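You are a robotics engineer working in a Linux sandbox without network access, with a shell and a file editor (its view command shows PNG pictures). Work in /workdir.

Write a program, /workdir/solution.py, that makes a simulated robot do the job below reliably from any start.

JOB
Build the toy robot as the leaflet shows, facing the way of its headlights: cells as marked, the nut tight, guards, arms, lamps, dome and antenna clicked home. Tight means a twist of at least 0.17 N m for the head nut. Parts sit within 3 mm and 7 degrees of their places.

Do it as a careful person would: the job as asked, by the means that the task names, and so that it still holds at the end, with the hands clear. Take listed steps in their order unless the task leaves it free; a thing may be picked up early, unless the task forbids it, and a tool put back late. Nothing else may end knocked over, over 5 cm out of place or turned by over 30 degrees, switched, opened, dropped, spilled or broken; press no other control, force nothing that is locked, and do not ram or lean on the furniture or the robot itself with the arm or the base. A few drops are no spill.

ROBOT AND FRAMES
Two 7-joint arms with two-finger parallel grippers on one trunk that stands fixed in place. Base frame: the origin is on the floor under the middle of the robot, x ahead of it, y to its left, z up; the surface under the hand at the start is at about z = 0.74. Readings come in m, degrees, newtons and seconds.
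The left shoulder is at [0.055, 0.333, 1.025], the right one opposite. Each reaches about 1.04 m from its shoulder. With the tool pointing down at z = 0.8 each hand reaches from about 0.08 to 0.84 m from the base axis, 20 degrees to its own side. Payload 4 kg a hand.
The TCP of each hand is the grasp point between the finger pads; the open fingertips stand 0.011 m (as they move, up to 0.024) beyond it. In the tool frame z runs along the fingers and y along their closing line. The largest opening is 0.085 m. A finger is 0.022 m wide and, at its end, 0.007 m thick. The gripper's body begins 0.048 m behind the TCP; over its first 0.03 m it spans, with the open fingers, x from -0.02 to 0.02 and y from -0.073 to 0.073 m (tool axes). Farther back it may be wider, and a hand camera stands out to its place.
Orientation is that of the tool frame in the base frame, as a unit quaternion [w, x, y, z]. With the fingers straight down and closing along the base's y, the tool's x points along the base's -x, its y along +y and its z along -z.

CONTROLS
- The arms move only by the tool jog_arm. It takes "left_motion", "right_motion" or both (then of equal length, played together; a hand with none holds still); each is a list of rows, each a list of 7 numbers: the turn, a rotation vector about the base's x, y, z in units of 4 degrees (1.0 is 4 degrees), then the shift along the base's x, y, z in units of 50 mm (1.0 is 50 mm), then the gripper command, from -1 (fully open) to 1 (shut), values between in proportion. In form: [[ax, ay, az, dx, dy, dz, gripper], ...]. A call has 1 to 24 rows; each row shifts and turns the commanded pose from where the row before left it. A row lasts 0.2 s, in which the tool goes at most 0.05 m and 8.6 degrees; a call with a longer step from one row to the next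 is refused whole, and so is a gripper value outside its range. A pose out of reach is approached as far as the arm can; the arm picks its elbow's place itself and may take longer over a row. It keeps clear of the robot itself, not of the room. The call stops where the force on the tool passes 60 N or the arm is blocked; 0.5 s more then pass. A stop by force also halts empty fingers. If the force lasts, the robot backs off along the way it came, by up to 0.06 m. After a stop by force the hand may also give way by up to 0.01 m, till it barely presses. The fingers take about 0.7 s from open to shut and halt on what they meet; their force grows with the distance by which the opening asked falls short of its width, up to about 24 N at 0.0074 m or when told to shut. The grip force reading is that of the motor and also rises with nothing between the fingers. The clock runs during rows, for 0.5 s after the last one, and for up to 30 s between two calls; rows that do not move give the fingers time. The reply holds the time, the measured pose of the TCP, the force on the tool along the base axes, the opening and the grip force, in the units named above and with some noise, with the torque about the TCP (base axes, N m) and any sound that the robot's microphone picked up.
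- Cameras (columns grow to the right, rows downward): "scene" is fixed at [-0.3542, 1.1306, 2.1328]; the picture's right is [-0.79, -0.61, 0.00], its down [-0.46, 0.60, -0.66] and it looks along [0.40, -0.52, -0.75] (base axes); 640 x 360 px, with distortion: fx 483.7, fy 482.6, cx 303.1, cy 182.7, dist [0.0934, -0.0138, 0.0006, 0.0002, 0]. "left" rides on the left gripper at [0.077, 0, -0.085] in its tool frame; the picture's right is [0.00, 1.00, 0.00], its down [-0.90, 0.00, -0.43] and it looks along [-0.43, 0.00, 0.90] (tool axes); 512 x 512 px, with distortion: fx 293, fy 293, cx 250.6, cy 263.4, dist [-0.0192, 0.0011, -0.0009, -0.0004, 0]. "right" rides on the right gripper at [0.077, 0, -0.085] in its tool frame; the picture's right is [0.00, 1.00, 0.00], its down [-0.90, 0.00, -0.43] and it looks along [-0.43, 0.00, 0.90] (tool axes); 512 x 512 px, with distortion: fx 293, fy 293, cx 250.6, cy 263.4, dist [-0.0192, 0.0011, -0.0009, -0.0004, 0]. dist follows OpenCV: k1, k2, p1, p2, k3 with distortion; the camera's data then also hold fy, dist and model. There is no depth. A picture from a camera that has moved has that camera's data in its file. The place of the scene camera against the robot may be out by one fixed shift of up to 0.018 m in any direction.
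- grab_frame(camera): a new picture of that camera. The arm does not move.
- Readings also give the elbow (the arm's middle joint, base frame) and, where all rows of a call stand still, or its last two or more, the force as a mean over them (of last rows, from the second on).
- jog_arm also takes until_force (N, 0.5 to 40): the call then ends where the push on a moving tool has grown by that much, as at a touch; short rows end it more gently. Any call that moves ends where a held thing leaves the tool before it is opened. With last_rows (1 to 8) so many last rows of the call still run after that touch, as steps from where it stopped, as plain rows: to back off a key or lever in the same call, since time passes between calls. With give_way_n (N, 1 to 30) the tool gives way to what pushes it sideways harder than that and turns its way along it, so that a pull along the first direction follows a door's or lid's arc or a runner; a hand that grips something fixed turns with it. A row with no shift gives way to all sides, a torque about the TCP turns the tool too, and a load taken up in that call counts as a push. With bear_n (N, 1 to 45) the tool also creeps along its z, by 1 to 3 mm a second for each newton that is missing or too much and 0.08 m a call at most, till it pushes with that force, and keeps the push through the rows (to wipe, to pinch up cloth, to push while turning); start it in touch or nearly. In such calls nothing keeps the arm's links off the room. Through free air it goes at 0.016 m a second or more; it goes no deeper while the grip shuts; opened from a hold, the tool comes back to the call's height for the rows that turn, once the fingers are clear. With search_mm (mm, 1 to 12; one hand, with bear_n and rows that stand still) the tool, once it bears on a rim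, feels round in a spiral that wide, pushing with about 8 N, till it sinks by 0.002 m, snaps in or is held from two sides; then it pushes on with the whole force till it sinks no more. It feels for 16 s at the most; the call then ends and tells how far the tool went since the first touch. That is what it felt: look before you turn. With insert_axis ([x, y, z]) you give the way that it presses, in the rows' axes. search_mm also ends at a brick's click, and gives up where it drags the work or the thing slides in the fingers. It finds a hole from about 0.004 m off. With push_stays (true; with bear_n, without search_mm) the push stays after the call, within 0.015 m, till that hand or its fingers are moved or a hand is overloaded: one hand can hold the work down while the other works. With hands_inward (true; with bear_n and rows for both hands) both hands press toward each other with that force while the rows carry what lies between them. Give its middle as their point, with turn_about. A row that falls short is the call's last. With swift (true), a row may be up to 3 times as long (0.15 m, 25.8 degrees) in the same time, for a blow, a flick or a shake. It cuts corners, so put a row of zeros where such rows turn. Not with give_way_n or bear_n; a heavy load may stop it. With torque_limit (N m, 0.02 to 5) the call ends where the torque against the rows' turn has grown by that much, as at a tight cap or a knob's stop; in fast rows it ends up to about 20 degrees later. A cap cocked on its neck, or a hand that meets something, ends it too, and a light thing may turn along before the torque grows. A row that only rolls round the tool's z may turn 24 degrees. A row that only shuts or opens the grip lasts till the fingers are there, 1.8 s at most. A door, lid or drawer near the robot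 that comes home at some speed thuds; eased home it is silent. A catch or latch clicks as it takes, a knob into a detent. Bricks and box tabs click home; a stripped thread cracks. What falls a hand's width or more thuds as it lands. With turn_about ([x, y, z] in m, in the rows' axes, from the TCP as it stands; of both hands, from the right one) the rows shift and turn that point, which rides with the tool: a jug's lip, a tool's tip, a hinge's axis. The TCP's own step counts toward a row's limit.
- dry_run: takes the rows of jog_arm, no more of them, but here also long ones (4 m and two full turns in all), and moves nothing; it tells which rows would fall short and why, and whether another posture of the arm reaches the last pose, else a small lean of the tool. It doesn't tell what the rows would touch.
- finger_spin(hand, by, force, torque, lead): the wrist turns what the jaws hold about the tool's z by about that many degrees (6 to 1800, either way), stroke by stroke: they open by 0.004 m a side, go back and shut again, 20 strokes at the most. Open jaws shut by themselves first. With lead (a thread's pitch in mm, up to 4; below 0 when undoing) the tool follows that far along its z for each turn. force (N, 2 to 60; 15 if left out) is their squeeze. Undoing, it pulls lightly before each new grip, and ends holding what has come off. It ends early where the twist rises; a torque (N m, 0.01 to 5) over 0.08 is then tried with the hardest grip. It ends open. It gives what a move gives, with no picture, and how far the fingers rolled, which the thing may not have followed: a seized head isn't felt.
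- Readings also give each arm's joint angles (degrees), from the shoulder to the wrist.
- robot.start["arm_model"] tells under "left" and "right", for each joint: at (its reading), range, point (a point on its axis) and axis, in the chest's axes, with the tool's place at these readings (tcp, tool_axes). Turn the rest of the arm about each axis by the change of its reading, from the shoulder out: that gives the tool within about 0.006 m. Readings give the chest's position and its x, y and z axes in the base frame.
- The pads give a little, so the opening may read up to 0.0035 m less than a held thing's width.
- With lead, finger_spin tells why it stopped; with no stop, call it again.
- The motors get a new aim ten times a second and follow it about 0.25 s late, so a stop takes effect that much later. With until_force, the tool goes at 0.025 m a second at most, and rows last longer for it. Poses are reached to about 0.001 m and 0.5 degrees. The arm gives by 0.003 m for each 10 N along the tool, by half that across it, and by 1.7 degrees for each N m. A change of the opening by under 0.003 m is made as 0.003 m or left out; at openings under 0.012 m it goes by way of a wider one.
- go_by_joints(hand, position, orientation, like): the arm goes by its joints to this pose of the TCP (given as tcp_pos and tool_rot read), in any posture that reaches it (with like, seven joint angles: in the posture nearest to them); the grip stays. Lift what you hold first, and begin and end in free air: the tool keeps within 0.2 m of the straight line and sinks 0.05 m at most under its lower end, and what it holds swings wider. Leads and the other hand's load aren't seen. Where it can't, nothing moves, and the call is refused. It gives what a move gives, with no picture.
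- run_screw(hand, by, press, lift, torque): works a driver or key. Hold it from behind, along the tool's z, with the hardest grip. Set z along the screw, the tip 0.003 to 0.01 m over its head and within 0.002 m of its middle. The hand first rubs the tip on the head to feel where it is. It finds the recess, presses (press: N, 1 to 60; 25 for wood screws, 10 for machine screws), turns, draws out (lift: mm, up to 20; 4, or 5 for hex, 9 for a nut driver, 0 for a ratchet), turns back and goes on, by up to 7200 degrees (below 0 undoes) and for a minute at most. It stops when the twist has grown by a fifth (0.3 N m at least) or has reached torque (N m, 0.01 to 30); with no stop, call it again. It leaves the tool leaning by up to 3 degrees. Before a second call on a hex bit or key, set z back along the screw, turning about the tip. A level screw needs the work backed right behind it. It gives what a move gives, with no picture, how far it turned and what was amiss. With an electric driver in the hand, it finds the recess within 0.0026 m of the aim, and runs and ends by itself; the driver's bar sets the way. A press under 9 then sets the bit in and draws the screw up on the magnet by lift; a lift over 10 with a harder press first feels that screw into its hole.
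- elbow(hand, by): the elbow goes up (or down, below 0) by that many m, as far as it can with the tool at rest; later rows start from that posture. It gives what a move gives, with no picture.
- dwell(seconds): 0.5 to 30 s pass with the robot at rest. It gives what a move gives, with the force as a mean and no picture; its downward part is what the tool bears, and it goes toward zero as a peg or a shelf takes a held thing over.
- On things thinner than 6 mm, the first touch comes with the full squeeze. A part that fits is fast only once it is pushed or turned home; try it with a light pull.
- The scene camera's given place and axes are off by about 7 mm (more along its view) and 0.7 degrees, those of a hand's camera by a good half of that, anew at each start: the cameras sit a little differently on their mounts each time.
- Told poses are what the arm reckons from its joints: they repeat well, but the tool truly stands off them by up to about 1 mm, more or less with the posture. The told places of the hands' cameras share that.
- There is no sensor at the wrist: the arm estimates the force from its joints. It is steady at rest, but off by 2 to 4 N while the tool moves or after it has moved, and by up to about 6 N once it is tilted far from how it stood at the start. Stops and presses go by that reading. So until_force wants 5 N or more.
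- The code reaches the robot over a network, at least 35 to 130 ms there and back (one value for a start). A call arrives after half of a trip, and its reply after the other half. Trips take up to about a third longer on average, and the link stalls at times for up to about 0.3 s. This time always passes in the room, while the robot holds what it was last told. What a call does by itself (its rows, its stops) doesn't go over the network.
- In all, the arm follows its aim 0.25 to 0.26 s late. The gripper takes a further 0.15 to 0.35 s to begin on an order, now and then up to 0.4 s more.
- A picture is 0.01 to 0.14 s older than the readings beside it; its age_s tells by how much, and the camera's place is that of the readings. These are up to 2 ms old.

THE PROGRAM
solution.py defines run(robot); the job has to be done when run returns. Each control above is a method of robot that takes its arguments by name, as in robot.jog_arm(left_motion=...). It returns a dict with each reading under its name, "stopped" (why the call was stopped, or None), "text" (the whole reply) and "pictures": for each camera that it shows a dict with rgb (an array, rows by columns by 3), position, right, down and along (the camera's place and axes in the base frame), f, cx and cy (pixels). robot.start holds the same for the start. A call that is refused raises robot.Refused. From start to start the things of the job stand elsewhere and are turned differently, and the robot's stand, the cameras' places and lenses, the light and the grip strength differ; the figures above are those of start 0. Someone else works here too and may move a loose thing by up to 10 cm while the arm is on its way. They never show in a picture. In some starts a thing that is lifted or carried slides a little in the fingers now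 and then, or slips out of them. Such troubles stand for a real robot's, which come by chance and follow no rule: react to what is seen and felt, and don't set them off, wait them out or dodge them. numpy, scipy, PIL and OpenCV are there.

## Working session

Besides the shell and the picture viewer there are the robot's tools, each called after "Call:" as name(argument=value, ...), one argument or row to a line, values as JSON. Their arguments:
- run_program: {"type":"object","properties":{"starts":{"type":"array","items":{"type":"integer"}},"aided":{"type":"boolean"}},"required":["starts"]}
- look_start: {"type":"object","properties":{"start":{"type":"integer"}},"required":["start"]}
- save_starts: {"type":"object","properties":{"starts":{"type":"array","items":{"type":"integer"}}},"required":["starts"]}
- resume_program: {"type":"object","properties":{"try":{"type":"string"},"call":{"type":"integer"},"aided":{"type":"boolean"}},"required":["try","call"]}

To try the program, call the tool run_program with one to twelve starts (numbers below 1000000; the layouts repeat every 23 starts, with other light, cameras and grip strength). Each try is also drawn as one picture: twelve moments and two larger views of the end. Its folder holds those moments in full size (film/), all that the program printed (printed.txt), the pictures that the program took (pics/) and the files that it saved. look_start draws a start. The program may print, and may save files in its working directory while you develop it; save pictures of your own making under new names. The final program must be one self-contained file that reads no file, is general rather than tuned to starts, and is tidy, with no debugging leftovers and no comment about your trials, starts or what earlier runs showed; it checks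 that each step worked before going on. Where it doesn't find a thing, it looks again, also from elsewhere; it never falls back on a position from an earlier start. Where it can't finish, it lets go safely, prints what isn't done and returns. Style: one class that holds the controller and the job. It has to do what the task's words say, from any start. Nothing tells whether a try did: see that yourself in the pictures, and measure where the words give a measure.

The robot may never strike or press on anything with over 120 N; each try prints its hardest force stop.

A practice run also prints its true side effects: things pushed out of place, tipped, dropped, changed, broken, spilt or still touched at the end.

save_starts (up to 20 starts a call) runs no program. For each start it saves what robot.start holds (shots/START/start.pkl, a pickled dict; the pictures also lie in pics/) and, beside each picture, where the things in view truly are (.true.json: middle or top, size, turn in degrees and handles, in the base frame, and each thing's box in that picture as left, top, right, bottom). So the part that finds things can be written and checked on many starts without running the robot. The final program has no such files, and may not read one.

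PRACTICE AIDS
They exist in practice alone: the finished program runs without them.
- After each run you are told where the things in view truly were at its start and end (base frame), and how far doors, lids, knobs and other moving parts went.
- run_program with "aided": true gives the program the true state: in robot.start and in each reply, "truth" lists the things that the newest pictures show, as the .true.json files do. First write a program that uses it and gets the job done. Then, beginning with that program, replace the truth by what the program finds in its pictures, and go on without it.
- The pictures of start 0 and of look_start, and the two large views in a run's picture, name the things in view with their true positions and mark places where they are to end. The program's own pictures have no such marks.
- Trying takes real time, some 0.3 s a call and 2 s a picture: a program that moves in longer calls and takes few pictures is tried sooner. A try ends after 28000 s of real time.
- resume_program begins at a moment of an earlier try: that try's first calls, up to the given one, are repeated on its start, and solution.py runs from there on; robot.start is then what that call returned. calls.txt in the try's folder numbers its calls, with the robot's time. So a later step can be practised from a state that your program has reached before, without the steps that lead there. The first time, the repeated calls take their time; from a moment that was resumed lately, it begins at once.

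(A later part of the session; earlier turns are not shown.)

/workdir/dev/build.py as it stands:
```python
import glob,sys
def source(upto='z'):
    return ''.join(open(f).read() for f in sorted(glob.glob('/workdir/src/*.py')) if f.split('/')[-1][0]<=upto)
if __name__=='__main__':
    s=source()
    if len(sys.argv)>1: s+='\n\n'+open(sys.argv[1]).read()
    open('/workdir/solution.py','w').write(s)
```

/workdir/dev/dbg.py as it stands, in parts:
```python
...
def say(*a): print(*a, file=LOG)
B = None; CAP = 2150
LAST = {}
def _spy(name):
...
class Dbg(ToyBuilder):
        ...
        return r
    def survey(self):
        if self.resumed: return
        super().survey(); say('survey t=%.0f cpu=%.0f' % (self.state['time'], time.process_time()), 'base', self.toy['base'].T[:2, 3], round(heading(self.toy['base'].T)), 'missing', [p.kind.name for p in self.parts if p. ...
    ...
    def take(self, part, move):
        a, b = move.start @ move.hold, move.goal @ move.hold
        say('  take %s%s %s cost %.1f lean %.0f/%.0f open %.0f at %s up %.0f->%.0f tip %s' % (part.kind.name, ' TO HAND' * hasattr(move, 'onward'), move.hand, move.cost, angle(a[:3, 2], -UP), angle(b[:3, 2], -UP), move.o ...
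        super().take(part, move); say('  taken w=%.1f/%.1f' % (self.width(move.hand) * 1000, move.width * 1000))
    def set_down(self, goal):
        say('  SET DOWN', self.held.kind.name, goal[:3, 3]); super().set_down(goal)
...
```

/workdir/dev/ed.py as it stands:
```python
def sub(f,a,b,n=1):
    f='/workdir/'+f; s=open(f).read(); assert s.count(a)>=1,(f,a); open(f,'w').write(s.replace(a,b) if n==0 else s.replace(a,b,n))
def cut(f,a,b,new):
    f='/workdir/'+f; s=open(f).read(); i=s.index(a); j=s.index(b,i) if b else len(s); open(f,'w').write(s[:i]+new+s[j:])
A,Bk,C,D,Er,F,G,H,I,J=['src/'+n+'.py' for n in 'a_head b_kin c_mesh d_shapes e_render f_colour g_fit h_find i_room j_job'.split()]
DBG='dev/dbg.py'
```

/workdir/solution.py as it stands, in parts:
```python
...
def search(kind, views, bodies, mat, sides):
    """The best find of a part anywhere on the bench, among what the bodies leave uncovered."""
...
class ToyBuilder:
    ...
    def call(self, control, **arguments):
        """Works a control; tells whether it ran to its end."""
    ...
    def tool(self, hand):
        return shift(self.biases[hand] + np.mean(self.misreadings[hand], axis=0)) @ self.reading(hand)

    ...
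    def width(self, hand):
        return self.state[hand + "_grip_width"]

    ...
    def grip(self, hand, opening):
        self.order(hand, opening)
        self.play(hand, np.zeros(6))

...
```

```bash
cd /workdir/dev; cat > lint.py <<'E'
import ast,builtins,sys,symtable,re
from build import source
s=source(); t=ast.parse(s)
top=symtable.symtable(s,'s','exec'); G={x.get_name() for x in top.get_symbols() if x.is_assigned() or x.is_imported() or x.is_namespace()}
used=set()
def walk(tb):
    for x in tb.get_symbols():
        n=x.get_name()
        if x.is_referenced() and (x.is_global() or tb is top):
            used.add(n)
            if n not in G and not hasattr(builtins,n): print('undefined',n,'in',tb.get_name())
        if tb.get_type()=='function' and x.is_local() and not x.is_referenced() and n not in('_','self','.0'):
            def freein(tb): return any(n in c.get_identifiers() or freein(c) for c in tb.get_children())
            if not freein(tb): print('unused local',n,'in',tb.get_name())
    for c in tb.get_children(): walk(c)
walk(top); print('unused globals',sorted(G-used))
cls=[n for n in t.body if isinstance(n,ast.ClassDef)]; print('classes',[c.name for c in cls])
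for c in cls:
    for m in c.body:
        if isinstance(m,ast.FunctionDef) and not re.search(r'\.%s\b'%m.name,s): print('unused method',m.name)
loads={n.attr for n in ast.walk(t) if isinstance(n,ast.Attribute) and isinstance(n.ctx,ast.Load)}
stores={n.attr for n in ast.walk(t) if isinstance(n,ast.Attribute) and isinstance(n.ctx,ast.Store)}|{k.arg for n in ast.walk(t) if isinstance(n,ast.Call) and getattr(n.func,'id','')=='Record' for k in n.keywords if k.arg}
print('fields never read',sorted(stores-loads))
meth={m.name for c in cls for m in c.body if isinstance(m,ast.FunctionDef)}
print('self attrs never set',sorted({n.attr for n in ast.walk(t) if isinstance(n,ast.Attribute) and getattr(n.value,'id','')=='self'}-stores-meth))
print('longest line',max(map(len,s.split('\n'))),'lines',s.count('\n'))
E
python lint.py
python - <<'E'
from ed import *
sub(DBG,'''    def survey(self):
        if self.resumed: return''','''    faults = None; armed = 0
    def jog(self, hand, poses):
        if self.armed and self.held and self.held.hand == hand:
            if len(poses) < self.armed: self.armed -= len(poses)
            else:
                k, self.armed = self.armed, 0; super().jog(hand, poses[:k])
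                say('  INJECTED DROP z=%.0f' % (self.tool(hand)[2, 3] * 1000)); self.grip(hand, self.held.width + 0.012); self.call('dwell', seconds=0.5); self.grip(hand, 0); poses = poses[k:]
        return super().jog(hand, poses)
    def survey(self):
        if self.resumed: return
        self.rng = np.random.default_rng(int(self.state['pictures']['left']['rgb'][::7, ::7].sum()))
        self.faults = [n for n, p in FAULTS if self.rng.random() < p] if self.state.get('truth') else []; say('faults', self.faults)''')
sub(DBG,'''say('  taken w=%.1f/%.1f' % (self.width(move.hand) * 1000, move.width * 1000))''','''say('  taken w=%.1f/%.1f' % (self.width(move.hand) * 1000, move.width * 1000))
        if self.faults and self.cur in self.faults: self.faults.remove(self.cur); self.armed = int(self.rng.integers(*((8, 22) if self.cur == 'panel' else (2, 16))))''')
sub(DBG,"B = None; CAP = 2150","B = None; CAP = 2150\nFAULTS = [('panel', .33)] + [(n, .1) for n in ('left arm', 'right claw', 'green lamp', 'dome', 'antenna', 'backpack', 'nut')]")
E
python build.py dbg.py; cd ..; python -c "import ast;ast.parse(open('solution.py').read())"; cd dev; timeout 500 ./py p3.py 6 2>&1 | tail -30
```

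```text
unused local elbow in skeleton
unused local wrist in skeleton
unused local count in turned
unused local radius in cap
unused local bottom in cap
unused local height in cap
unused local T in placed
unused local piece in lambda
unused local name in genexpr
unused local k in lambda
unused local k in lambda
unused local T in lambda
unused local k in lambda
unused local T in lambda
unused local k in lambda
unused local k in lambda
unused local T in lambda
unused local T in lambda
unused local k in lambda
unused local T in lambda
unused local section in claw_pieces
unused local shape in fit
unused local bodies in fit
unused local reach in fit
unused local bodies in calibrate
unused local pivot in identify
unused local joints in room_round
unused local spacing in box_points
unused local direction in exits
unused local leg in route
unused local spot in landings
unused local degrees in landings
unused local tips in landings
unused local parent in seats
unused local distance in back_off
unused local but in bodies
unused local kind in loose
unused local parked in room
unused local point in look_at
unused local distance in look_at
unused local directions in look_at
unused local room in look_at
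unused local axis in study
unused local turns in study
unused local rest in lambda
unused globals ['kind_of', 'rolled', 'run']
classes ['ToyBuilder']
unused method __init__
fields never read ['box', 'step']
self attrs never set []
longest line 145 lines 2267
6 55s [0.42 0.14] 180 backpack: 7.2r 19/53 w36 >17 1.3l 0/0 w36 44s | left arm: 1.6l 17/18 w17 x40 | right arm: 2.2l 18/18 w17 x40
```

Call:
run_program(
  starts=[93,95,96,98,100,102,105,106,108,110,112,113],
  aided=true,
)

```text
start 93: the simulator could not run this start; take another

start 95: the program ran to its end; ended at 1046 s after 459 calls; force stops 0; side effects: none; picture: runs/012_start95/film.png
truly, at the start (base frame, m): robot drive base middle [0.633, 0.058, 0.857], turned 92.0 degrees; round cell middle [0.369, 0.329, 0.753], turned -86.0 degrees; round cell middle [0.618, 0.363, 0.761], turned -178.0 degrees; battery cover middle [0.445, 0.442, 0.763], turned -60.0 degrees; waist ring middle [0.567, 0.427, 0.755], turned -148.0 degrees; robot torso middle [0.637, 0.248, 0.782], turned 176.0 degrees; chest panel middle [0.423, 0.15, 0.775], turned -90.0 degrees; robot backpack middle [0.588, -0.262, 0.773], turned 104.0 degrees; neck ring middle [0.431, 0.329, 0.754], turned 12.0 degrees; robot head middle [0.51, 0.192, 0.77], turned -117.0 degrees; robot claw middle [0.395, 0.052, 0.754], turned -148.0 degrees; robot claw middle [0.37, -0.197, 0.746], turned -157.0 degrees; track guard middle [0.588, -0.14, 0.754], turned -90.0 degrees; track guard middle [0.588, -0.2, 0.754], turned -90.0 degrees; head nut middle [0.451, -0.043, 0.757], turned 25.0 degrees; robot arm middle [0.692, -0.368, 0.75], turned 100.0 degrees
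truly, at the end (base frame, m): robot drive base middle [0.633, 0.058, 0.857], turned 91.0 degrees; battery cover middle [0.633, 0.058, 0.805], turned 91.0 degrees; robot torso middle [0.634, 0.058, 0.874], turned 92.0 degrees; chest panel middle [0.565, 0.131, 0.775], turned 50.0 degrees; robot backpack middle [0.596, 0.057, 0.877], turned 92.0 degrees; neck ring middle [0.431, 0.329, 0.754], turned 12.0 degrees; robot head middle [0.51, 0.192, 0.77], turned -117.0 degrees; robot claw middle [0.395, 0.052, 0.754], turned -148.0 degrees; robot claw middle [0.37, -0.197, 0.746], turned -157.0 degrees; track guard middle [0.632, 0.115, 0.795], turned 91.0 degrees; track guard middle [0.635, 0.001, 0.795], turned 91.0 degrees; head nut middle [0.451, -0.043, 0.757], turned 25.0 degrees; robot arm middle [0.692, -0.368, 0.75], turned 100.0 degrees; red ear lamp middle [0.369, 0.203, 0.747], turned 86.0 degrees; robot arm middle [0.511, -0.42, 0.759], turned 26.0 degrees; green ear lamp middle [0.687, -0.175, 0.747], turned 132.0 degrees
panel: the panel slipped out of the fingers
panel: the panel is not where it was
panel: the panel is not where it was
panel: the fingers missed the panel
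panel: the fingers missed the panel
panel: no hand can fit the panel as it lies
panel: no hand can fit the panel as it lies
panel: no hand can fit the panel as it lies
panel: no hand can fit the panel as it lies
panel: no hand can fit the panel as it lies
panel: no hand can fit the panel as it lies
panel: no hand can fit the panel as it lies
LEFT ['panel', 'neck ring', 'head', 'nut', 'left arm', 'right arm', 'left claw', 'right claw', 'green lamp', 'red lamp', 'dome', 'antenna']
t=1046 cpu=893

start 96: the simulator could not run this start; take another

start 98: the program ran to its end; ended at 2019 s after 955 calls; force stops 0; side effects: none; picture: runs/012_start98/film.png
truly, at the start (base frame, m): robot drive base middle [0.418, 0.14, 0.857], turned -90.0 degrees; round cell middle [0.421, 0.466, 0.761], turned 173.0 degrees; round cell middle [0.308, 0.108, 0.761], turned 54.0 degrees; battery cover middle [0.441, 0.548, 0.765], turned 72.0 degrees; waist ring middle [0.334, 0.429, 0.757], turned -133.0 degrees; robot torso middle [0.453, 0.33, 0.782], turned -90.0 degrees; chest panel middle [0.273, 0.3, 0.775], turned -90.0 degrees; robot backpack middle [0.322, -0.327, 0.754], turned -8.0 degrees; neck ring middle [0.243, 0.17, 0.754], turned -132.0 degrees; robot head middle [0.538, 0.407, 0.766], turned 83.0 degrees; robot claw middle [0.272, -0.004, 0.754], turned 172.0 degrees; robot claw middle [0.293, -0.107, 0.754], turned -160.0 degrees; track guard middle [0.401, 0.012, 0.754], turned 103.0 degrees; track guard middle [0.438, -0.05, 0.754], turned -90.0 degrees; head nut middle [0.537, 0.248, 0.749], turned 115.0 degrees; robot arm middle [0.42, -0.086, 0.759], turned -90.0 degrees
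truly, at the end (base frame, m): robot drive base middle [0.418, 0.14, 0.857], turned -90.0 degrees; battery cover middle [0.418, 0.139, 0.805], turned -90.0 degrees; robot torso middle [0.418, 0.139, 0.874], turned -88.0 degrees; chest panel middle [0.392, 0.138, 0.879], turned -88.0 degrees; robot backpack middle [0.456, 0.141, 0.877], turned -88.0 degrees; robot head middle [0.418, 0.139, 0.942], turned -90.0 degrees; robot claw middle [0.338, 0.189, 0.9], turned -88.0 degrees; robot claw middle [0.342, 0.084, 0.9], turned -88.0 degrees; track guard middle [0.418, 0.083, 0.795], turned -90.0 degrees; track guard middle [0.417, 0.197, 0.795], turned 90.0 degrees; robot arm middle [0.389, 0.086, 0.896], turned -88.0 degrees; red ear lamp middle [0.417, 0.176, 0.954], turned 113.0 degrees; robot arm middle [0.385, 0.19, 0.896], turned -88.0 degrees; head dome middle [0.418, 0.139, 0.975], turned -10.0 degrees; robot antenna middle [0.461, 0.141, 0.936], turned -147.0 degrees
right arm: the arm has shifted too far in the fingers
antenna: the antenna slipped out of the fingers
LEFT []
t=2019 cpu=329

start 100: the program ran to its end; ended at 2070 s after 956 calls; force stops 0; side effects: toy pack on the floor; picture: runs/012_start100/film.png
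truly, at the start (base frame, m): robot drive base middle [0.568, 0.09, 0.857], turned -90.0 degrees; round cell middle [0.506, 0.243, 0.761], turned -21.0 degrees; battery cover middle [0.572, 0.413, 0.765], turned -163.0 degrees; waist ring middle [0.452, 0.331, 0.757], turned -165.0 degrees; robot torso middle [0.625, 0.308, 0.782], turned 166.0 degrees; chest panel middle [0.423, 0.25, 0.775], turned -90.0 degrees; robot backpack middle [0.378, -0.263, 0.771], turned 142.0 degrees; neck ring middle [0.369, 0.027, 0.746], turned -94.0 degrees; robot head middle [0.639, 0.526, 0.769], turned 68.0 degrees; robot claw middle [0.464, -0.34, 0.754], turned -64.0 degrees; robot claw middle [0.38, -0.104, 0.752], turned -132.0 degrees; track guard middle [0.599, -0.04, 0.754], turned 99.0 degrees; track guard middle [0.522, -0.153, 0.754], turned 165.0 degrees; head nut middle [0.454, -0.005, 0.757], turned -118.0 degrees; robot arm middle [0.609, -0.162, 0.759], turned 66.0 degrees; red ear lamp middle [0.491, -0.07, 0.755], turned -80.0 degrees
truly, at the end (base frame, m): robot drive base middle [0.568, 0.09, 0.857], turned -90.0 degrees; battery cover middle [0.569, 0.09, 0.805], turned -90.0 degrees; waist ring middle [0.568, 0.089, 0.831], turned -86.0 degrees; robot torso middle [0.569, 0.09, 0.874], turned -89.0 degrees; chest panel middle [0.423, 0.25, 0.775], turned -90.0 degrees; robot backpack middle [0.225, 0.259, 0.025], turned 73.0 degrees; neck ring middle [0.369, 0.027, 0.746], turned -94.0 degrees; robot head middle [0.639, 0.526, 0.769], turned 69.0 degrees; robot claw middle [0.464, -0.34, 0.754], turned -64.0 degrees; robot claw middle [0.38, -0.104, 0.752], turned -132.0 degrees; track guard middle [0.568, 0.147, 0.795], turned 90.0 degrees; track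 guard middle [0.568, 0.033, 0.795], turned -89.0 degrees; head nut middle [0.454, -0.005, 0.757], turned -118.0 degrees; robot arm middle [0.609, -0.162, 0.759], turned 66.0 degrees; red ear lamp middle [0.491, -0.07, 0.755], turned -80.0 degrees; robot arm middle [0.677, -0.327, 0.757], turned -110.0 degrees
right guard: the guard slipped out of the fingers
waist ring: the fingers missed the waist ring
waist ring: the waist ring is not where it was
backpack: the backpack slipped out of the fingers
backpack: the backpack is not where it was
backpack: the backpack was not found
backpack: the backpack was not found
backpack: the backpack was not found
backpack: the backpack was not found
backpack: the backpack was not found
backpack: the backpack was not found
backpack: the backpack was not found
backpack: the backpack was not found
backpack: the backpack was not found
backpack: the backpack was not found
LEFT ['backpack', 'panel', 'neck ring', 'head', 'nut', 'left arm', 'right arm', 'left claw', 'right claw', 'green lamp', 'red lamp', 'dome', 'antenna']
t=2070 cpu=409

start 102: the simulator could not run this start; take another

start 105: the simulator could not run this start; take another

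start 106: the simulator could not run this start; take another

start 108: the program ran to its end; ended at 1260 s after 592 calls; force stops 0; side effects: none; picture: runs/012_start108/film.png
truly, at the start (base frame, m): robot drive base middle [0.443, 0.142, 0.857], turned 165.0 degrees; round cell middle [0.223, 0.572, 0.753], turned 89.0 degrees; round cell middle [0.261, 0.388, 0.761], turned 133.0 degrees; battery cover middle [0.306, 0.509, 0.765], turned -178.0 degrees; waist ring middle [0.232, 0.178, 0.755], turned -19.0 degrees; robot torso middle [0.457, 0.332, 0.782], turned -90.0 degrees; chest panel middle [0.276, 0.302, 0.775], turned -90.0 degrees; robot backpack middle [0.369, -0.208, 0.773], turned 90.0 degrees; neck ring middle [0.308, 0.58, 0.751], turned 179.0 degrees; robot head middle [0.441, 0.541, 0.77], turned 159.0 degrees; robot claw middle [0.223, 0.292, 0.75], turned -107.0 degrees; robot claw middle [0.531, -0.159, 0.751], turned 16.0 degrees; track guard middle [0.352, 0.015, 0.754], turned -65.0 degrees; track guard middle [0.236, -0.085, 0.752], turned 2.0 degrees; head nut middle [0.545, 0.439, 0.752], turned 90.0 degrees; robot arm middle [0.52, -0.069, 0.759], turned 177.0 degrees
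truly, at the end (base frame, m): robot drive base middle [0.446, 0.135, 0.857], turned 161.0 degrees; battery cover middle [0.446, 0.134, 0.805], turned 161.0 degrees; waist ring middle [0.447, 0.134, 0.831], turned -41.0 degrees; robot torso middle [0.446, 0.135, 0.874], turned 158.0 degrees; chest panel middle [0.278, 0.293, 0.783], turned -89.0 degrees; robot backpack middle [0.431, 0.099, 0.877], turned 158.0 degrees; neck ring middle [0.308, 0.58, 0.751], turned 180.0 degrees; robot head middle [0.441, 0.541, 0.77], turned 159.0 degrees; robot claw middle [0.223, 0.292, 0.75], turned -107.0 degrees; robot claw middle [0.532, -0.16, 0.751], turned 16.0 degrees; track guard middle [0.392, 0.153, 0.795], turned -20.0 degrees; track guard middle [0.5, 0.116, 0.795], turned -19.0 degrees; head nut middle [0.545, 0.439, 0.752], turned 90.0 degrees; robot arm middle [0.52, -0.069, 0.759], turned 177.0 degrees; red ear lamp middle [0.399, 0.306, 0.755], turned 34.0 degrees; robot arm middle [0.519, -0.264, 0.759], turned 16.0 degrees
right guard: the left hand found no way
right guard: the right hand found no way
right guard: the left hand found no way
right guard: the right hand found no way
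left cell: the left hand found no way
cover: the cover slipped out of the fingers
panel: the panel has shifted too far in the fingers
panel: the panel lies otherwise than planned
panel: the panel has shifted too far in the fingers
panel: the right hand found no way
panel: the panel lies otherwise than planned
panel: the panel lies otherwise than planned
panel: the panel lies otherwise than planned
panel: the hands found no way to meet
panel: the panel lies otherwise than planned
panel: the panel lies otherwise than planned
panel: the panel lies otherwise than planned
panel: the left hand found no way
LEFT ['panel', 'neck ring', 'head', 'nut', 'left arm', 'right arm', 'left claw', 'right claw', 'green lamp', 'red lamp', 'dome', 'antenna']
t=1260 cpu=245

start 110: the program ran to its end; ended at 1048 s after 556 calls; force stops 0; side effects: none; picture: runs/012_start110/film.png
truly, at the start (base frame, m): robot drive base middle [0.418, -0.01, 0.857], turned -90.0 degrees; round cell middle [0.242, 0.321, 0.761], turned 151.0 degrees; round cell middle [0.566, 0.244, 0.753], turned -119.0 degrees; battery cover middle [0.358, 0.125, 0.765], turned 66.0 degrees; waist ring middle [0.528, 0.022, 0.755], turned 63.0 degrees; robot torso middle [0.489, 0.157, 0.782], turned -139.0 degrees; chest panel middle [0.273, 0.15, 0.775], turned -90.0 degrees; robot backpack middle [0.549, -0.418, 0.758], turned 44.0 degrees; neck ring middle [0.228, 0.156, 0.751], turned -152.0 degrees; robot head middle [0.52, 0.422, 0.769], turned -95.0 degrees; robot claw middle [0.462, -0.128, 0.754], turned 16.0 degrees; robot claw middle [0.373, -0.133, 0.754], turned 128.0 degrees; track guard middle [0.523, -0.086, 0.753], turned 6.0 degrees; track guard middle [0.274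, -0.163, 0.754], turned 164.0 degrees; head nut middle [0.379, 0.21, 0.757], turned -12.0 degrees; robot arm middle [0.527, -0.295, 0.757], turned 58.0 degrees
truly, at the end (base frame, m): robot drive base middle [0.42, -0.01, 0.857], turned -90.0 degrees; battery cover middle [0.419, -0.009, 0.805], turned 90.0 degrees; waist ring middle [0.42, -0.01, 0.831], turned -151.0 degrees; robot torso middle [0.42, -0.01, 0.874], turned -95.0 degrees; chest panel middle [0.223, 0.124, 0.754], turned -67.0 degrees; robot backpack middle [0.457, -0.013, 0.877], turned -95.0 degrees; neck ring middle [0.228, 0.156, 0.751], turned -153.0 degrees; robot head middle [0.52, 0.422, 0.769], turned -95.0 degrees; robot claw middle [0.462, -0.128, 0.754], turned 16.0 degrees; robot claw middle [0.373, -0.133, 0.754], turned 128.0 degrees; track guard middle [0.42, 0.047, 0.795], turned -90.0 degrees; track guard middle [0.419, -0.067, 0.795], turned -89.0 degrees; head nut middle [0.379, 0.21, 0.757], turned -12.0 degrees; robot arm middle [0.528, -0.295, 0.757], turned 57.0 degrees; red ear lamp middle [0.292, 0.204, 0.755], turned -52.0 degrees; robot arm middle [0.396, -0.337, 0.759], turned -21.0 degrees
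waist ring: the waist ring slipped out of the fingers
panel: the panel did not go in
panel: the panel is not where it was
panel: the panel is not where it was
panel: no hand can fit the panel as it lies
panel: no hand can fit the panel as it lies
panel: no hand can fit the panel as it lies
panel: no hand can fit the panel as it lies
panel: no hand can fit the panel as it lies
panel: no hand can fit the panel as it lies
panel: no hand can fit the panel as it lies
panel: no hand can fit the panel as it lies
panel: no hand can fit the panel as it lies
LEFT ['panel', 'neck ring', 'head', 'nut', 'left arm', 'right arm', 'left claw', 'right claw', 'green lamp', 'red lamp', 'dome', 'antenna']
t=1048 cpu=1089

start 112: the program ran to its end; ended at 1256 s after 583 calls; force stops 0; side effects: none; picture: runs/012_start112/film.png
truly, at the start (base frame, m): robot drive base middle [0.673, 0.061, 0.857], turned -65.0 degrees; round cell middle [0.653, 0.369, 0.761], turned 136.0 degrees; round cell middle [0.514, 0.143, 0.761], turned 177.0 degrees; battery cover middle [0.547, 0.444, 0.765], turned -116.0 degrees; waist ring middle [0.545, 0.298, 0.757], turned -60.0 degrees; robot torso middle [0.653, 0.23, 0.782], turned -90.0 degrees; chest panel middle [0.473, 0.2, 0.775], turned -90.0 degrees; robot backpack middle [0.695, -0.375, 0.773], turned -93.0 degrees; neck ring middle [0.432, 0.394, 0.752], turned -153.0 degrees; robot head middle [0.663, 0.448, 0.77], turned 13.0 degrees; robot claw middle [0.487, 0.087, 0.754], turned -168.0 degrees; robot claw middle [0.683, -0.13, 0.754], turned -80.0 degrees; track guard middle [0.677, -0.058, 0.754], turned -91.0 degrees; track guard middle [0.592, -0.177, 0.754], turned 151.0 degrees; head nut middle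 [0.42, 0.149, 0.749], turned -19.0 degrees; robot arm middle [0.447, -0.075, 0.758], turned -105.0 degrees
truly, at the end (base frame, m): robot drive base middle [0.675, 0.061, 0.857], turned -65.0 degrees; battery cover middle [0.675, 0.062, 0.805], turned 115.0 degrees; robot torso middle [0.674, 0.061, 0.874], turned -66.0 degrees; chest panel middle [0.651, 0.051, 0.879], turned -66.0 degrees; robot backpack middle [0.709, 0.077, 0.877], turned -66.0 degrees; robot head middle [0.675, 0.062, 0.942], turned -66.0 degrees; robot claw middle [0.488, 0.087, 0.754], turned -168.0 degrees; robot claw middle [0.684, -0.13, 0.754], turned -80.0 degrees; track guard middle [0.651, 0.113, 0.795], turned -65.0 degrees; track guard middle [0.698, 0.009, 0.795], turned -65.0 degrees; head nut middle [0.42, 0.149, 0.749], turned -19.0 degrees; robot arm middle [0.447, -0.075, 0.758], turned -105.0 degrees; red ear lamp middle [0.419, 0.305, 0.747], turned 124.0 degrees; robot arm middle [0.582, -0.41, 0.757], turned -25.0 degrees; green ear lamp middle [0.589, -0.069, 0.755], turned -161.0 degrees; head dome middle [0.451, -0.299, 0.765], turned 146.0 degrees
left cell: the cell is not seen in the fingers
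panel: the panel slipped out of the fingers
nut: no hand can fit the nut as it lies
nut: no hand can fit the nut as it lies
nut: no hand can fit the nut as it lies
nut: no hand can fit the nut as it lies
nut: no hand can fit the nut as it lies
nut: no hand can fit the nut as it lies
nut: no hand can fit the nut as it lies
nut: no hand can fit the nut as it lies
nut: no hand can fit the nut as it lies
nut: no hand can fit the nut as it lies
nut: no hand can fit the nut as it lies
nut: no hand can fit the nut as it lies
LEFT ['nut', 'left arm', 'right arm', 'left claw', 'right claw', 'green lamp', 'red lamp', 'dome', 'antenna']
t=1256 cpu=200

start 113: the program ran to its end; ended at 1848 s after 865 calls; force stops 0; side effects: none; picture: runs/012_start113/film.png
truly, at the start (base frame, m): robot drive base middle [0.561, -0.045, 0.857], turned 88.0 degrees; round cell middle [0.582, 0.363, 0.761], turned 87.0 degrees; round cell middle [0.423, 0.116, 0.761], turned 66.0 degrees; battery cover middle [0.448, 0.271, 0.765], turned -144.0 degrees; waist ring middle [0.393, 0.414, 0.754], turned -10.0 degrees; robot torso middle [0.558, 0.158, 0.782], turned -90.0 degrees; chest panel middle [0.378, 0.128, 0.775], turned -90.0 degrees; robot backpack middle [0.469, -0.437, 0.773], turned 65.0 degrees; neck ring middle [0.326, 0.294, 0.75], turned -107.0 degrees; robot head middle [0.573, 0.259, 0.77], turned -1.0 degrees; robot claw middle [0.338, -0.213, 0.752], turned -103.0 degrees; robot claw middle [0.347, -0.139, 0.754], turned 3.0 degrees; track guard middle [0.479, -0.221, 0.754], turned 173.0 degrees; track guard middle [0.61, -0.234, 0.754], turned -103.0 degrees; head nut middle [0.368, -0.015, 0.757], turned 165.0 degrees; robot arm middle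 [0.426, -0.037, 0.759], turned -12.0 degrees
truly, at the end (base frame, m): robot drive base middle [0.562, -0.044, 0.857], turned 87.0 degrees; battery cover middle [0.561, -0.044, 0.805], turned -93.0 degrees; robot torso middle [0.562, -0.044, 0.874], turned 87.0 degrees; chest panel middle [0.588, -0.046, 0.879], turned 87.0 degrees; robot backpack middle [0.524, -0.042, 0.877], turned 87.0 degrees; neck ring middle [0.561, -0.044, 0.914], turned 172.0 degrees; robot head middle [0.562, -0.044, 0.942], turned 87.0 degrees; robot claw middle [0.637, -0.101, 0.9], turned 87.0 degrees; robot claw middle [0.643, 0.003, 0.9], turned 87.0 degrees; track guard middle [0.559, -0.101, 0.795], turned 87.0 degrees; track guard middle [0.565, 0.013, 0.795], turned -93.0 degrees; robot arm middle [0.596, 0.006, 0.896], turned 87.0 degrees; red ear lamp middle [0.56, -0.081, 0.954], turned 115.0 degrees; robot arm middle [0.59, -0.098, 0.896], turned 87.0 degrees; green ear lamp middle [0.564, -0.008, 0.954], turned 82.0 degrees; head dome middle [0.562, -0.044, 0.975], turned -71.0 degrees
LEFT []
t=1848 cpu=260
```

```bash
cd /workdir; ls runs | grep 012; for d in runs/012*; do echo $d $(ls $d | wc -l) $(grep -h faults $d/log.txt) $(tail -1 $d/log.txt); done; free -g; df -h /workdir | tail -1
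```

```text
012_start100
012_start102
012_start105
012_start106
012_start108
012_start110
012_start112
012_start113
012_start93
012_start95
012_start96
012_start98
runs/012_start100 375 faults ['backpack'] == end t=2070
runs/012_start102 20 faults ['backpack'] faults ['backpack']
runs/012_start105 105 faults ['right claw', 'backpack', 'nut'] v45 inspect [-49.7 1.5 -0.2 | -7.5 -179.8 -0.6] m=1.11 lead 1.1 1.1 plain
runs/012_start106 20 faults ['dome'] faults ['dome']
runs/012_start108 182 faults ['right claw'] == end t=1260
runs/012_start110 163 faults ['right claw', 'antenna'] == end t=1048
runs/012_start112 163 faults ['panel', 'dome'] == end t=1256
runs/012_start113 247 faults [] == end t=1848
runs/012_start93 55 faults [] == right guard #148 t=320 cpu=101
runs/012_start95 143 faults ['panel'] == end t=1046
runs/012_start96 20 faults ['right claw', 'nut'] faults ['right claw', 'nut']
runs/012_start98 263 faults ['antenna'] == end t=2019
               total        used        free      shared  buff/cache   available
Mem:               3           0           3           0           0           3
Swap:              0           0           0
/dev/vda        252G  3.2G   78G   4% /
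```

```bash
cd /workdir/dev; python lg.py 012_start98; python lg.py 012_start113; grep -h "^==" ../runs/012_start113/log.txt | tr '\n' ' '
```

```text
##### 012_start98
== panel  #375 t=868 cpu=265
 take panel right cost 4.3 lean 18/18 open 15 at [0.27 0.3 0.75] up 0->0 tip [0. 22. 44.]
 #403 t=918 {uf: 6} row 5 (right hand): touch F=[-0.8 0.3 -0.2] z=957.0 w=3.9 | 
 lowered to 39.8  F [-0.6 0.4 -0.5]
 lowered to 20.8  F [0. 4.1 1.2]
 v52 CHECK panel home=False fast=False [0.0 -0.0 11.4 | -0.2 0.0 0.5] m=1.08 lead 0.0 ev 453
 v53 CHECK panel home=True fast=False [-0.7 -0.2 0.4 | -0.8 1.3 0.4] m=1.10 lead 14.5 ev 1689
== neck ring  #423 t=945 cpu=270
 take neck ring right cost 1.5 lean 0/0 open 44 at [0.24 0.17 0.75] up 0->0 tip [0. 0. 4.]
 v55 held [0.5 -0.0 -2.2 | 0.5 0.9 0.1] m=0.98 n=230
 lowered to 1.5  F [-1.2 0.5 4.5]
 v57 CHECK neck ring home=True fast=False [0.5 -0.2 0.7 | 0.3 -2.8 0.0] m=0.91 lead 5.3 ev 1339
== right arm  #576 t=1384 cpu=289
 take arm left cost 1.9 lean 19/17 open 28 at [0.35 -0.22 0.75] up 1->1 tip [40. 0. 7.]
 v75 held [2.0 0.5 -5.7 | -0.1 6.9 0.8] m=0.86 n=138
 v76 held [-2.4 -0.2 -1.4 | 0.6 12.5 -0.2] m=0.96 n=134
 !! (the arm has shifted too far in the fingers) lower, align
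== right arm  #610 t=1442 cpu=294
 SET DOWN arm [0.39 -0.05 0.75]
 take arm right cost 2.1 lean 18/18 open 28 at [0.39 -0.05 0.75] up 1->0 tip [40. 0. 7.]
 v79 inspect [1.2 -0.0 3.0 | 0.1 4.0 0.2] m=1.01 lead 2.5 5.0 plain 
 v81 held [3.1 0.4 -5.3 | 0.0 4.5 0.7] m=0.86 n=145
 v82 held [-1.7 -0.1 -1.1 | 0.4 10.8 -0.0] m=0.89 n=148
 lowered to 16.1  F [1.6 1. 2.6]
 lowered to 0.4  F [3.3 0.2 3.3]
 v85 CHECK right arm home=True fast=False [-0.9 -0.1 1.2 | -0.4 2.9 0.2] m=0.98 lead 2.9 ev 3870
 PRESS
 #691 t=1582 {bear_n: 24} F=[-4.4 -0.2 23.8] z=928.8 w=0.0 | heard: snap
 pressed True left cost 2.5 lean 0
 v87 CHECK right arm home=True fast=True [0.5 -0.0 -0.2 | -0.2 2.3 1.8] m=1.09 lead 13.0 ev 2504
== left claw  #694 t=1585 cpu=302
 take claw left cost 2.6 lean 9/8 open 29 at [0.3 -0.12 0.75] up 1->1 tip [-4. 0. 4.]
 lowered to -1.3  F [-4.2 -2. 1.4]
 v91 CHECK left claw home=True fast=False [0.0 0.3 -0.6 | 0.1 3.3 0.2] m=0.95 lead 5.3 ev 1453
== green lamp  #762 t=1692 cpu=310
 take green lamp right cost 6.1 lean 9/81 open 25 at [0.3 0.04 0.76] up 90->0 tip [-3. 0. 14.]
 #794 t=1749 {uf: 8} F=[2. -2. 8.1] z=957.8 w=14.7 | heard: snap
 lowered to 1.3  F [2. -2. 8.1]
 v99 CHECK green lamp home=True fast=True [0.4 1.7 4.0 | 4.0 -1.7 -0.0] m=1.07 lead 2.9 ev 743
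== antenna  #865 t=1864 cpu=319
 take antenna left cost 2.2 lean 27/28 open 24 at [0.31 -0.24 0.75] up 0->1 tip [2. 0. 20.]
 INJECTED DROP z=855
 #883 t=1897 {} row 6 (left hand): the held thing left the tool; the commanded pose is now the measured one F=[-1.1 -2.4 -1.7] z=960.4 w=0.0 | heard: thud
 !! (the antenna slipped out of the fingers) <genexpr>, call
== antenna  #883 t=1897 cpu=321
 RECOVER antenna [0.46 0.14 0.92]
 recovered [0.48 0.02 0.76] merit 1.04
 take antenna right cost 3.8 lean 19/82 open 24 at [0.48 0.02 0.76] up 100->1 tip [-3. 0. 28.]
 v111 inspect [0.3 -0.5 -2.4 | 0.4 -0.6 0.1] m=1.01 lead 12.7 14.9 plain 
 #922 t=1964 {uf: 6} row 4 (right hand): touch F=[1.9 0.9 0.3] z=932.0 w=13.5 | 
 lowered to 13.0  F [1.9 0.8 0.1]
 lowered to 2.1  F [3.9 1.2 3.8]
 #934 t=1978 {bear_n: 24} F=[2.5 -4.5 23.3] z=915.8 w=14.1 | heard: snap
 v115 CHECK antenna home=True fast=True [-0.1 -0.1 -0.1 | 0.2 0.2 0.0] m=1.01 lead 9.5 ev 1488
== review  #938 t=1983
 v116 toy [-2.0 -1.1 0.8 | -0.1 0.4 -0.1] m=0.90 
 v117 toy [1.0 2.3 0.8 | 0.2 -0.0 -0.1] m=0.96 
 v117 CHECK panel home=False fast=False [-0.7 -0.4 4.0 | -0.7 0.0 0.5] m=0.66 lead 1.4 ev 427
 v117 CHECK nut home=True fast=True [0.0 0.0 0.0 | 0.0 0.0 0.0] m=-0.08 lead 0.0 ev 0
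 REVIEW []
##### 012_start113
== panel  #306 t=626 cpu=151
 take panel right cost 4.1 lean 18/18 open 15 at [0.38 0.13 0.75] up 0->0 tip [-0. -22. 44.]
 lowered to 19.4  F [1.2 0.3 2.1]
 v44 CHECK panel home=True fast=False [-0.1 -0.1 -0.4 | 0.2 0.1 0.1] m=1.01 lead 0.1 ev 259
 v45 toy [-1.7 -2.0 0.1 | -0.1 0.1 0.0] m=0.90 parent [-0.3 -0.2 0.1 | -0.2 0.4 -0.0] m=0.81
 v45 CHECK panel home=True fast=False [0.3 1.3 2.3 | -0.5 1.0 0.2] m=0.96 lead 4.9 ev 993
== left arm  #460 t=1119 cpu=212
 take arm right cost 3.0 lean 1/0 open 29 at [0.43 -0.01 0.75] up 1->0 tip [63. 0. 2.]
 v59 inspect [-0.3 -0.0 4.8 | 3.4 -0.9 -0.1] m=1.06 lead 2.5 3.8 plain 
 v62 held [0.3 -0.1 -2.0 | 0.6 1.0 0.1] m=0.94 n=161
 lowered to 12.9  F [-3.5 0.9 8.2]
 lowered to 13.2  F [-1. 0.4 6.2]
 lowered to 14.4 peck [0.9 0. 15. ] F [0.1 -0.7 6.4]
 lowered to 3.4 peck [-0.9 0. -15. ] F [-2.6 0. 7.3]
 v69 CHECK left arm home=True fast=False [-0.9 -0.1 1.9 | 0.3 2.1 -0.1] m=0.94 lead 3.4 ev 3900
 PRESS
 #548 t=1270 {bear_n: 24} F=[-7.7 -4.4 24.7] z=925.0 w=0.0 | heard: snap
 pressed True right cost 3.4 lean 45
 v71 CHECK left arm home=True fast=True [-1.4 0.8 1.2 | -0.1 0.4 -0.0] m=0.97 lead 12.1 ev 2639
== right arm  #551 t=1274 cpu=225
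 take arm right cost 3.2 lean 22/18 open 28 at [0.63 -0.38 0.75] up 4->0 tip [40. 0. 8.]
 v75 held [-3.7 -0.1 3.4 | -0.6 0.7 -0.5] m=0.96 n=122
 lowered to -1.0  F [3.7 -2.9 1.2]
 v76 CHECK right arm home=True fast=False [-0.9 0.1 2.7 | 0.5 2.6 0.3] m=1.00 lead 3.9 ev 2661
 PRESS
 #603 t=1378 {bear_n: 24} F=[-4. 5.5 24.3] z=928.8 w=0.0 | heard: snap
 pressed True left cost 2.5 lean 0
 v78 CHECK right arm home=True fast=True [1.0 0.1 -0.8 | 1.5 0.2 0.7] m=1.04 lead 14.5 ev 2269
== dome  #771 t=1670 cpu=249
 take dome right cost 1.0 lean 1/1 open 53 at [0.44 -0.37 0.75] up 1->1 tip [0. 0. 9.]
 lowered to 2.2  F [-1. -1.7 7.5]
 #801 t=1722 {bear_n: 24} F=[-5.1 -4.2 23. ] z=989.5 w=41.8 | heard: snap
 v101 CHECK dome home=True fast=True [0.0 -0.4 1.9 | 2.3 0.1 0.0] m=1.08 lead 8.0 ev 3960
== review  #838 t=1786
 v107 toy [-1.8 -2.1 -1.0 | 0.0 0.2 -0.0] m=0.95 
 v107 CHECK right guard home=False fast=True [-0.2 0.6 4.6 | -0.6 -3.2 -0.5] m=0.93 lead 0.1 ev 2509
 v107 CHECK panel home=False fast=False [0.0 -0.0 3.9 | 0.1 0.2 1.0] m=0.47 lead 0.6 ev 11
 v107 CHECK nut home=True fast=True [0.0 0.0 0.0 | -0.0 -0.0 0.0] m=-0.08 lead 0.0 ev 0
 v107 CHECK right arm home=False fast=True [-0.0 -0.2 5.3 | 1.0 1.4 1.7] m=0.83 lead 0.2 ev 1368
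 v107 CHECK left claw home=False fast=False [-1.6 0.7 3.1 | -0.5 1.2 1.3] m=0.99 lead 11.8 ev 1183
 v107 CHECK red lamp home=False fast=True [0.2 0.0 6.0 | -0.2 0.0 -0.0] m=1.02 lead 5.9 ev 355
 REVIEW [left claw, red lamp]
== red lamp  #858 t=1833 cpu=260
 v109 toy [1.7 2.8 1.1 | 0.0 -0.0 -0.1] m=0.89 parent [0.3 0.1 0.1 | -0.2 -0.2 -0.2] m=0.63
 v109 CHECK red lamp home=True fast=True [0.3 -0.3 2.7 | -0.6 -0.1 -0.0] m=1.13 lead 5.8 ev 309
== left guard  #39 t=62 cpu=29 == right guard  #72 t=146 cpu=74 == right cell  #105 t=201 cpu=77 == left cell  #138 t=255 cpu=81 == cover  #169 t=309 cpu=84 == waist ring  #199 t=436 cpu=139 == torso  #235 t=503 cpu=142 == backpack  #270 t=569 cpu=147 == panel  #306 t=626 cpu=151 == neck ring  #348 t=745 cpu=201 == head  #381 t=802 cpu=203 == nut  #422 t=872 cpu=209 == left arm  #460 t=1119 cpu=212 == right arm  #551 t=1274 cpu=225 == left claw  #606 t=1381 cpu=232 == right claw  #640 t=1438 cpu=235 == green lamp  #701 t=1547 cpu=242 == red lamp  #736 t=1607 cpu=245 == dome  #771 t=1670 cpu=249 == antenna  #805 t=1728 cpu=252 == review  #838 t=1786 == left claw  #852 t=1817 cpu=259 == red lamp  #858 t=1833 cpu=260 == end t=1848 
```

```bash
cd /workdir; dmesg 2>/dev/null | grep -i "oom\|killed" | tail -8; free -m; grep -h "^==" runs/011_start80/log.txt | tr '\n' ' '; echo; grep -h "^==" runs/012_start98/log.txt | tr '\n' ' '; echo; for s in 93 105; do tail -3 runs/012_start$s/log.txt; ls -la --time-style=full-iso runs/012_start$s/log.txt; done;  ls -la --time-style=full-iso runs/012_start*/log.txt; cat runs/012_start93/printed.txt | tail; sed -n 1,40p runs/012_start113/log.txt | cut -c1-220
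```

```text
               total        used        free      shared  buff/cache   available
Mem:            3984         374        3375          13         460        3609
Swap:              0           0           0
== left guard  #38 t=63 cpu=23 == left guard  #49 t=93 cpu=25 == right guard  #95 t=158 cpu=28 == right guard  #95 t=158 cpu=28 == right cell  #130 t=206 cpu=30 == left cell  #165 t=257 cpu=33 == cover  #197 t=300 cpu=35 == cover  #204 t=315 cpu=38 == waist ring  #250 t=386 cpu=41 == torso  #286 t=446 cpu=44 == backpack  #316 t=493 cpu=47 == panel  #347 t=542 cpu=51 == neck ring  #384 t=596 cpu=55 == head  #422 t=652 cpu=57 == head  #429 t=666 cpu=60 == head  #438 t=681 cpu=62 == nut  #487 t=760 cpu=68 == nut  #529 t=824 cpu=72 == nut  #534 t=831 cpu=72 == nut  #552 t=859 cpu=75 == left arm  #603 t=1111 cpu=79 == left arm  #612 t=1127 cpu=84 == right arm  #664 t=1194 cpu=88 == right arm  #720 t=1267 cpu=93 == left claw  #788 t=1367 cpu=97 == right claw  #824 t=1415 cpu=100 == right claw  #837 t=1439 cpu=102 == right claw  #854 t=1471 cpu=104 == green lamp  #903 t=1541 cpu=107 == green lamp  #931 t=1592 cpu=110 == green lamp  #959 t=1644 cpu=114 == green lamp  #1015 t=1721 cpu=121 == green lamp  #1036 t=1752 cpu=123 == green lamp  #1079 t=1805 cpu=127 == green lamp  #1095 t=1831 cpu=127 == red lamp  #1136 t=1891 cpu=130 == red lamp  #1148 t=1911 cpu=132 == red lamp  #1188 t=1964 cpu=135 == red lamp  #1238 t=2027 cpu=138 == red lamp  #1278 t=2082 cpu=140 == dome  #1330 t=2160 cpu=143 == antenna  #1366 t=2214 cpu=145 == antenna  #1383 t=2243 cpu=147 == review  #1441 t=2319 == end t=2347 
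== left guard  #43 t=65 cpu=30 == right guard  #79 t=153 cpu=73 == right cell  #115 t=215 cpu=75 == left cell  #145 t=265 cpu=79 == cover  #179 t=321 cpu=83 == waist ring  #216 t=462 cpu=130 == torso  #251 t=524 cpu=133 == backpack  #283 t=582 cpu=139 == panel  #375 t=868 cpu=265 == neck ring  #423 t=945 cpu=270 == head  #456 t=997 cpu=273 == nut  #492 t=1064 cpu=278 == left arm  #527 t=1297 cpu=281 == right arm  #576 t=1384 cpu=289 == right arm  #610 t=1442 cpu=294 == left claw  #694 t=1585 cpu=302 == right claw  #727 t=1638 cpu=306 == green lamp  #762 t=1692 cpu=310 == red lamp  #798 t=1754 cpu=314 == dome  #832 t=1812 cpu=317 == antenna  #865 t=1864 cpu=319 == antenna  #883 t=1897 cpu=321 == review  #938 t=1983 == end t=2019 
    v23 inspect [-20.2 -1.7 -1.3 | 4.4 0.4 -43.1] m=1.14 lead 2.1 12.0 plain 
  !! SETBACK RuntimeError('the guard lies otherwise than planned') ['fetch', 'take', 'take']
== right guard  #148 t=320 cpu=101
-rw-r--r-- 1 agent agent 1986 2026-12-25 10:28:15.986775560 +0000 runs/012_start93/log.txt
    recovered [ 0.7  -0.04  0.76] merit 1.14
    study backpack
    v45 inspect [-49.7 1.5 -0.2 | -7.5 -179.8 -0.6] m=1.11 lead 1.1 1.1 plain 
-rw-r--r-- 1 agent agent 6370 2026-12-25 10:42:10.778806071 +0000 runs/012_start105/log.txt
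-rw-r--r-- 1 agent agent  8523 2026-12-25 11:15:34.890879319 +0000 runs/012_start100/log.txt
-rw-r--r-- 1 agent agent    20 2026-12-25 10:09:16.686733919 +0000 runs/012_start102/log.txt
-rw-r--r-- 1 agent agent  6370 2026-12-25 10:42:10.778806071 +0000 runs/012_start105/log.txt
-rw-r--r-- 1 agent agent    16 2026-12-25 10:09:21.674734102 +0000 runs/012_start106/log.txt
-rw-r--r-- 1 agent agent 14878 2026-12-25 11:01:47.306849072 +0000 runs/012_start108/log.txt
-rw-r--r-- 1 agent agent 12673 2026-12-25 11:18:01.602884682 +0000 runs/012_start110/log.txt
-rw-r--r-- 1 agent agent 11631 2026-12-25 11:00:00.494845168 +0000 runs/012_start112/log.txt
-rw-r--r-- 1 agent agent 19579 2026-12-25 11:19:52.318888728 +0000 runs/012_start113/log.txt
-rw-r--r-- 1 agent agent  1986 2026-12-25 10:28:15.986775560 +0000 runs/012_start93/log.txt
-rw-r--r-- 1 agent agent  8531 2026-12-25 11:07:28.246861533 +0000 runs/012_start95/log.txt
-rw-r--r-- 1 agent agent    29 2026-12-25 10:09:15.038733859 +0000 runs/012_start96/log.txt
-rw-r--r-- 1 agent agent 20663 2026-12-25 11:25:32.358901156 +0000 runs/012_start98/log.txt
left guard: the toy is not where it was
left guard: the guard is not where it was
right guard: the guard lies otherwise than planned
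faults []
survey t=62 cpu=29 base [ 0.56 -0.04] -2 missing [] unsure ['head']
== left guard  #39 t=62 cpu=29
  take guard right cost 2.0 lean 9/9 open 34 at [ 0.61 -0.23  0.75] up 0->0 tip [19.  0.  5.]
    v9 inspect [-0.4 0.0 -0.9 | 0.1 -0.4 -0.1] m=1.14 lead 2.0 5.0 plain 
  taken w=22.7/23.0
    v10 held [0.1 -0.1 -0.4 | 0.6 -0.9 -0.1] m=1.09 n=115
    v10 toy [-0.4 0.7 0.2 | 0.2 -0.0 -0.1] m=0.99 
    v11 held [0.1 0.0 -0.2 | -0.1 0.0 0.0] m=1.08 n=115
    v11 toy [-0.2 -0.2 0.0 | -0.0 -0.1 -0.0] m=0.94 
  lowered to 1.1 peck [0. 0. 0.] F [ 0.  -1.4  5.5]
      #68 t=140 jog_arm {'bear_n': 24}  F=[-3.9 -6.3 23.3] z=817.3 w=22.7 | heard: snap
    v12 toy [0.1 0.1 -0.3 | -0.0 0.1 0.0] m=1.03 
  v12 CHECK left guard home=True fast=True [0.2 0.1 0.3 | 0.2 -0.1 -0.1] m=1.14 lead 23.1 ev 5762
== right guard  #72 t=146 cpu=74
  take guard right cost 2.0 lean 9/9 open 34 at [ 0.48 -0.22  0.75] up 0->0 tip [19.  0.  5.]
    v13 inspect [-0.3 -0.5 -0.1 | 0.3 0.1 0.0] m=1.15 lead 3.5 5.3 plain 
  taken w=22.7/23.0
    v14 held [-0.5 -0.1 0.2 | -0.2 -0.2 0.0] m=1.08 n=111
    v14 toy [0.0 0.1 0.5 | -0.0 0.1 -0.0] m=0.99 
    v15 held [-0.0 -0.0 -0.0 | 0.1 0.0 -0.0] m=1.08 n=111
    v15 toy [0.3 0.1 -0.0 | -0.0 -0.1 -0.0] m=0.94 
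  lowered to 1.0 peck [0. 0. 0.] F [-0.9 -2.4  4.9]
      #101 t=194 jog_arm {'bear_n': 24}  F=[-8.2 -5.2 23.6] z=816.9 w=22.7 | heard: snap
    v16 toy [-0.2 0.0 0.1 | -0.0 0.0 0.0] m=1.03 
  v16 CHECK right guard home=True fast=True [0.1 -0.1 -0.2 | -0.0 0.2 0.1] m=1.15 lead 22.7 ev 5541
== right cell  #105 t=201 cpu=77
  take cell right cost 2.1 lean 15/30 open 61 at [0.42 0.12 0.76] up 90->90 tip [ 0.  1. -0.]
    v17 inspect [-0.3 0.6 0.1 | -0.3 0.1 -0.0] m=1.10 lead 5.3 12.9 plain 
  taken w=50.0/50.0
    v18 held [0.2 -0.5 0.8 | 0.4 0.3 -0.2] m=1.06 n=180
    v18 toy [1.2 -0.1 0.2 | -0.2 -0.1 0.1] m=0.91 
    v19 held [-0.3 -0.0 -0.3 | 0.1 0.1 0.0] m=0.84 n=180
    v19 toy [0.0 0.1 0.2 | 0.1 0.0 -0.0] m=0.89 
  lowered to 5.7 peck [0. 0. 0.] F [-0.3  0.5  0. ]
    v20 toy [-0.0 -0.0 -0.1 | 0.0 -0.0 -0.0] m=0.93 
  v20 CHECK right cell home=True fast=False [-0.1 -0.5 -0.1 | -0.0 -0.6 -0.3] m=1.06 lead 5.9 ev 1944
== left cell  #138 t=255 cpu=81
  take cell left cost 2.0 lean 1/30 open 61 at [0.58 0.36 0.76] up 89->90 tip [ 0.  1. -0.]
    v21 inspect [-0.5 -0.1 0.1 | -0.4 0.0 -0.2] m=1.11 lead 4.7 8.7 plain 
```

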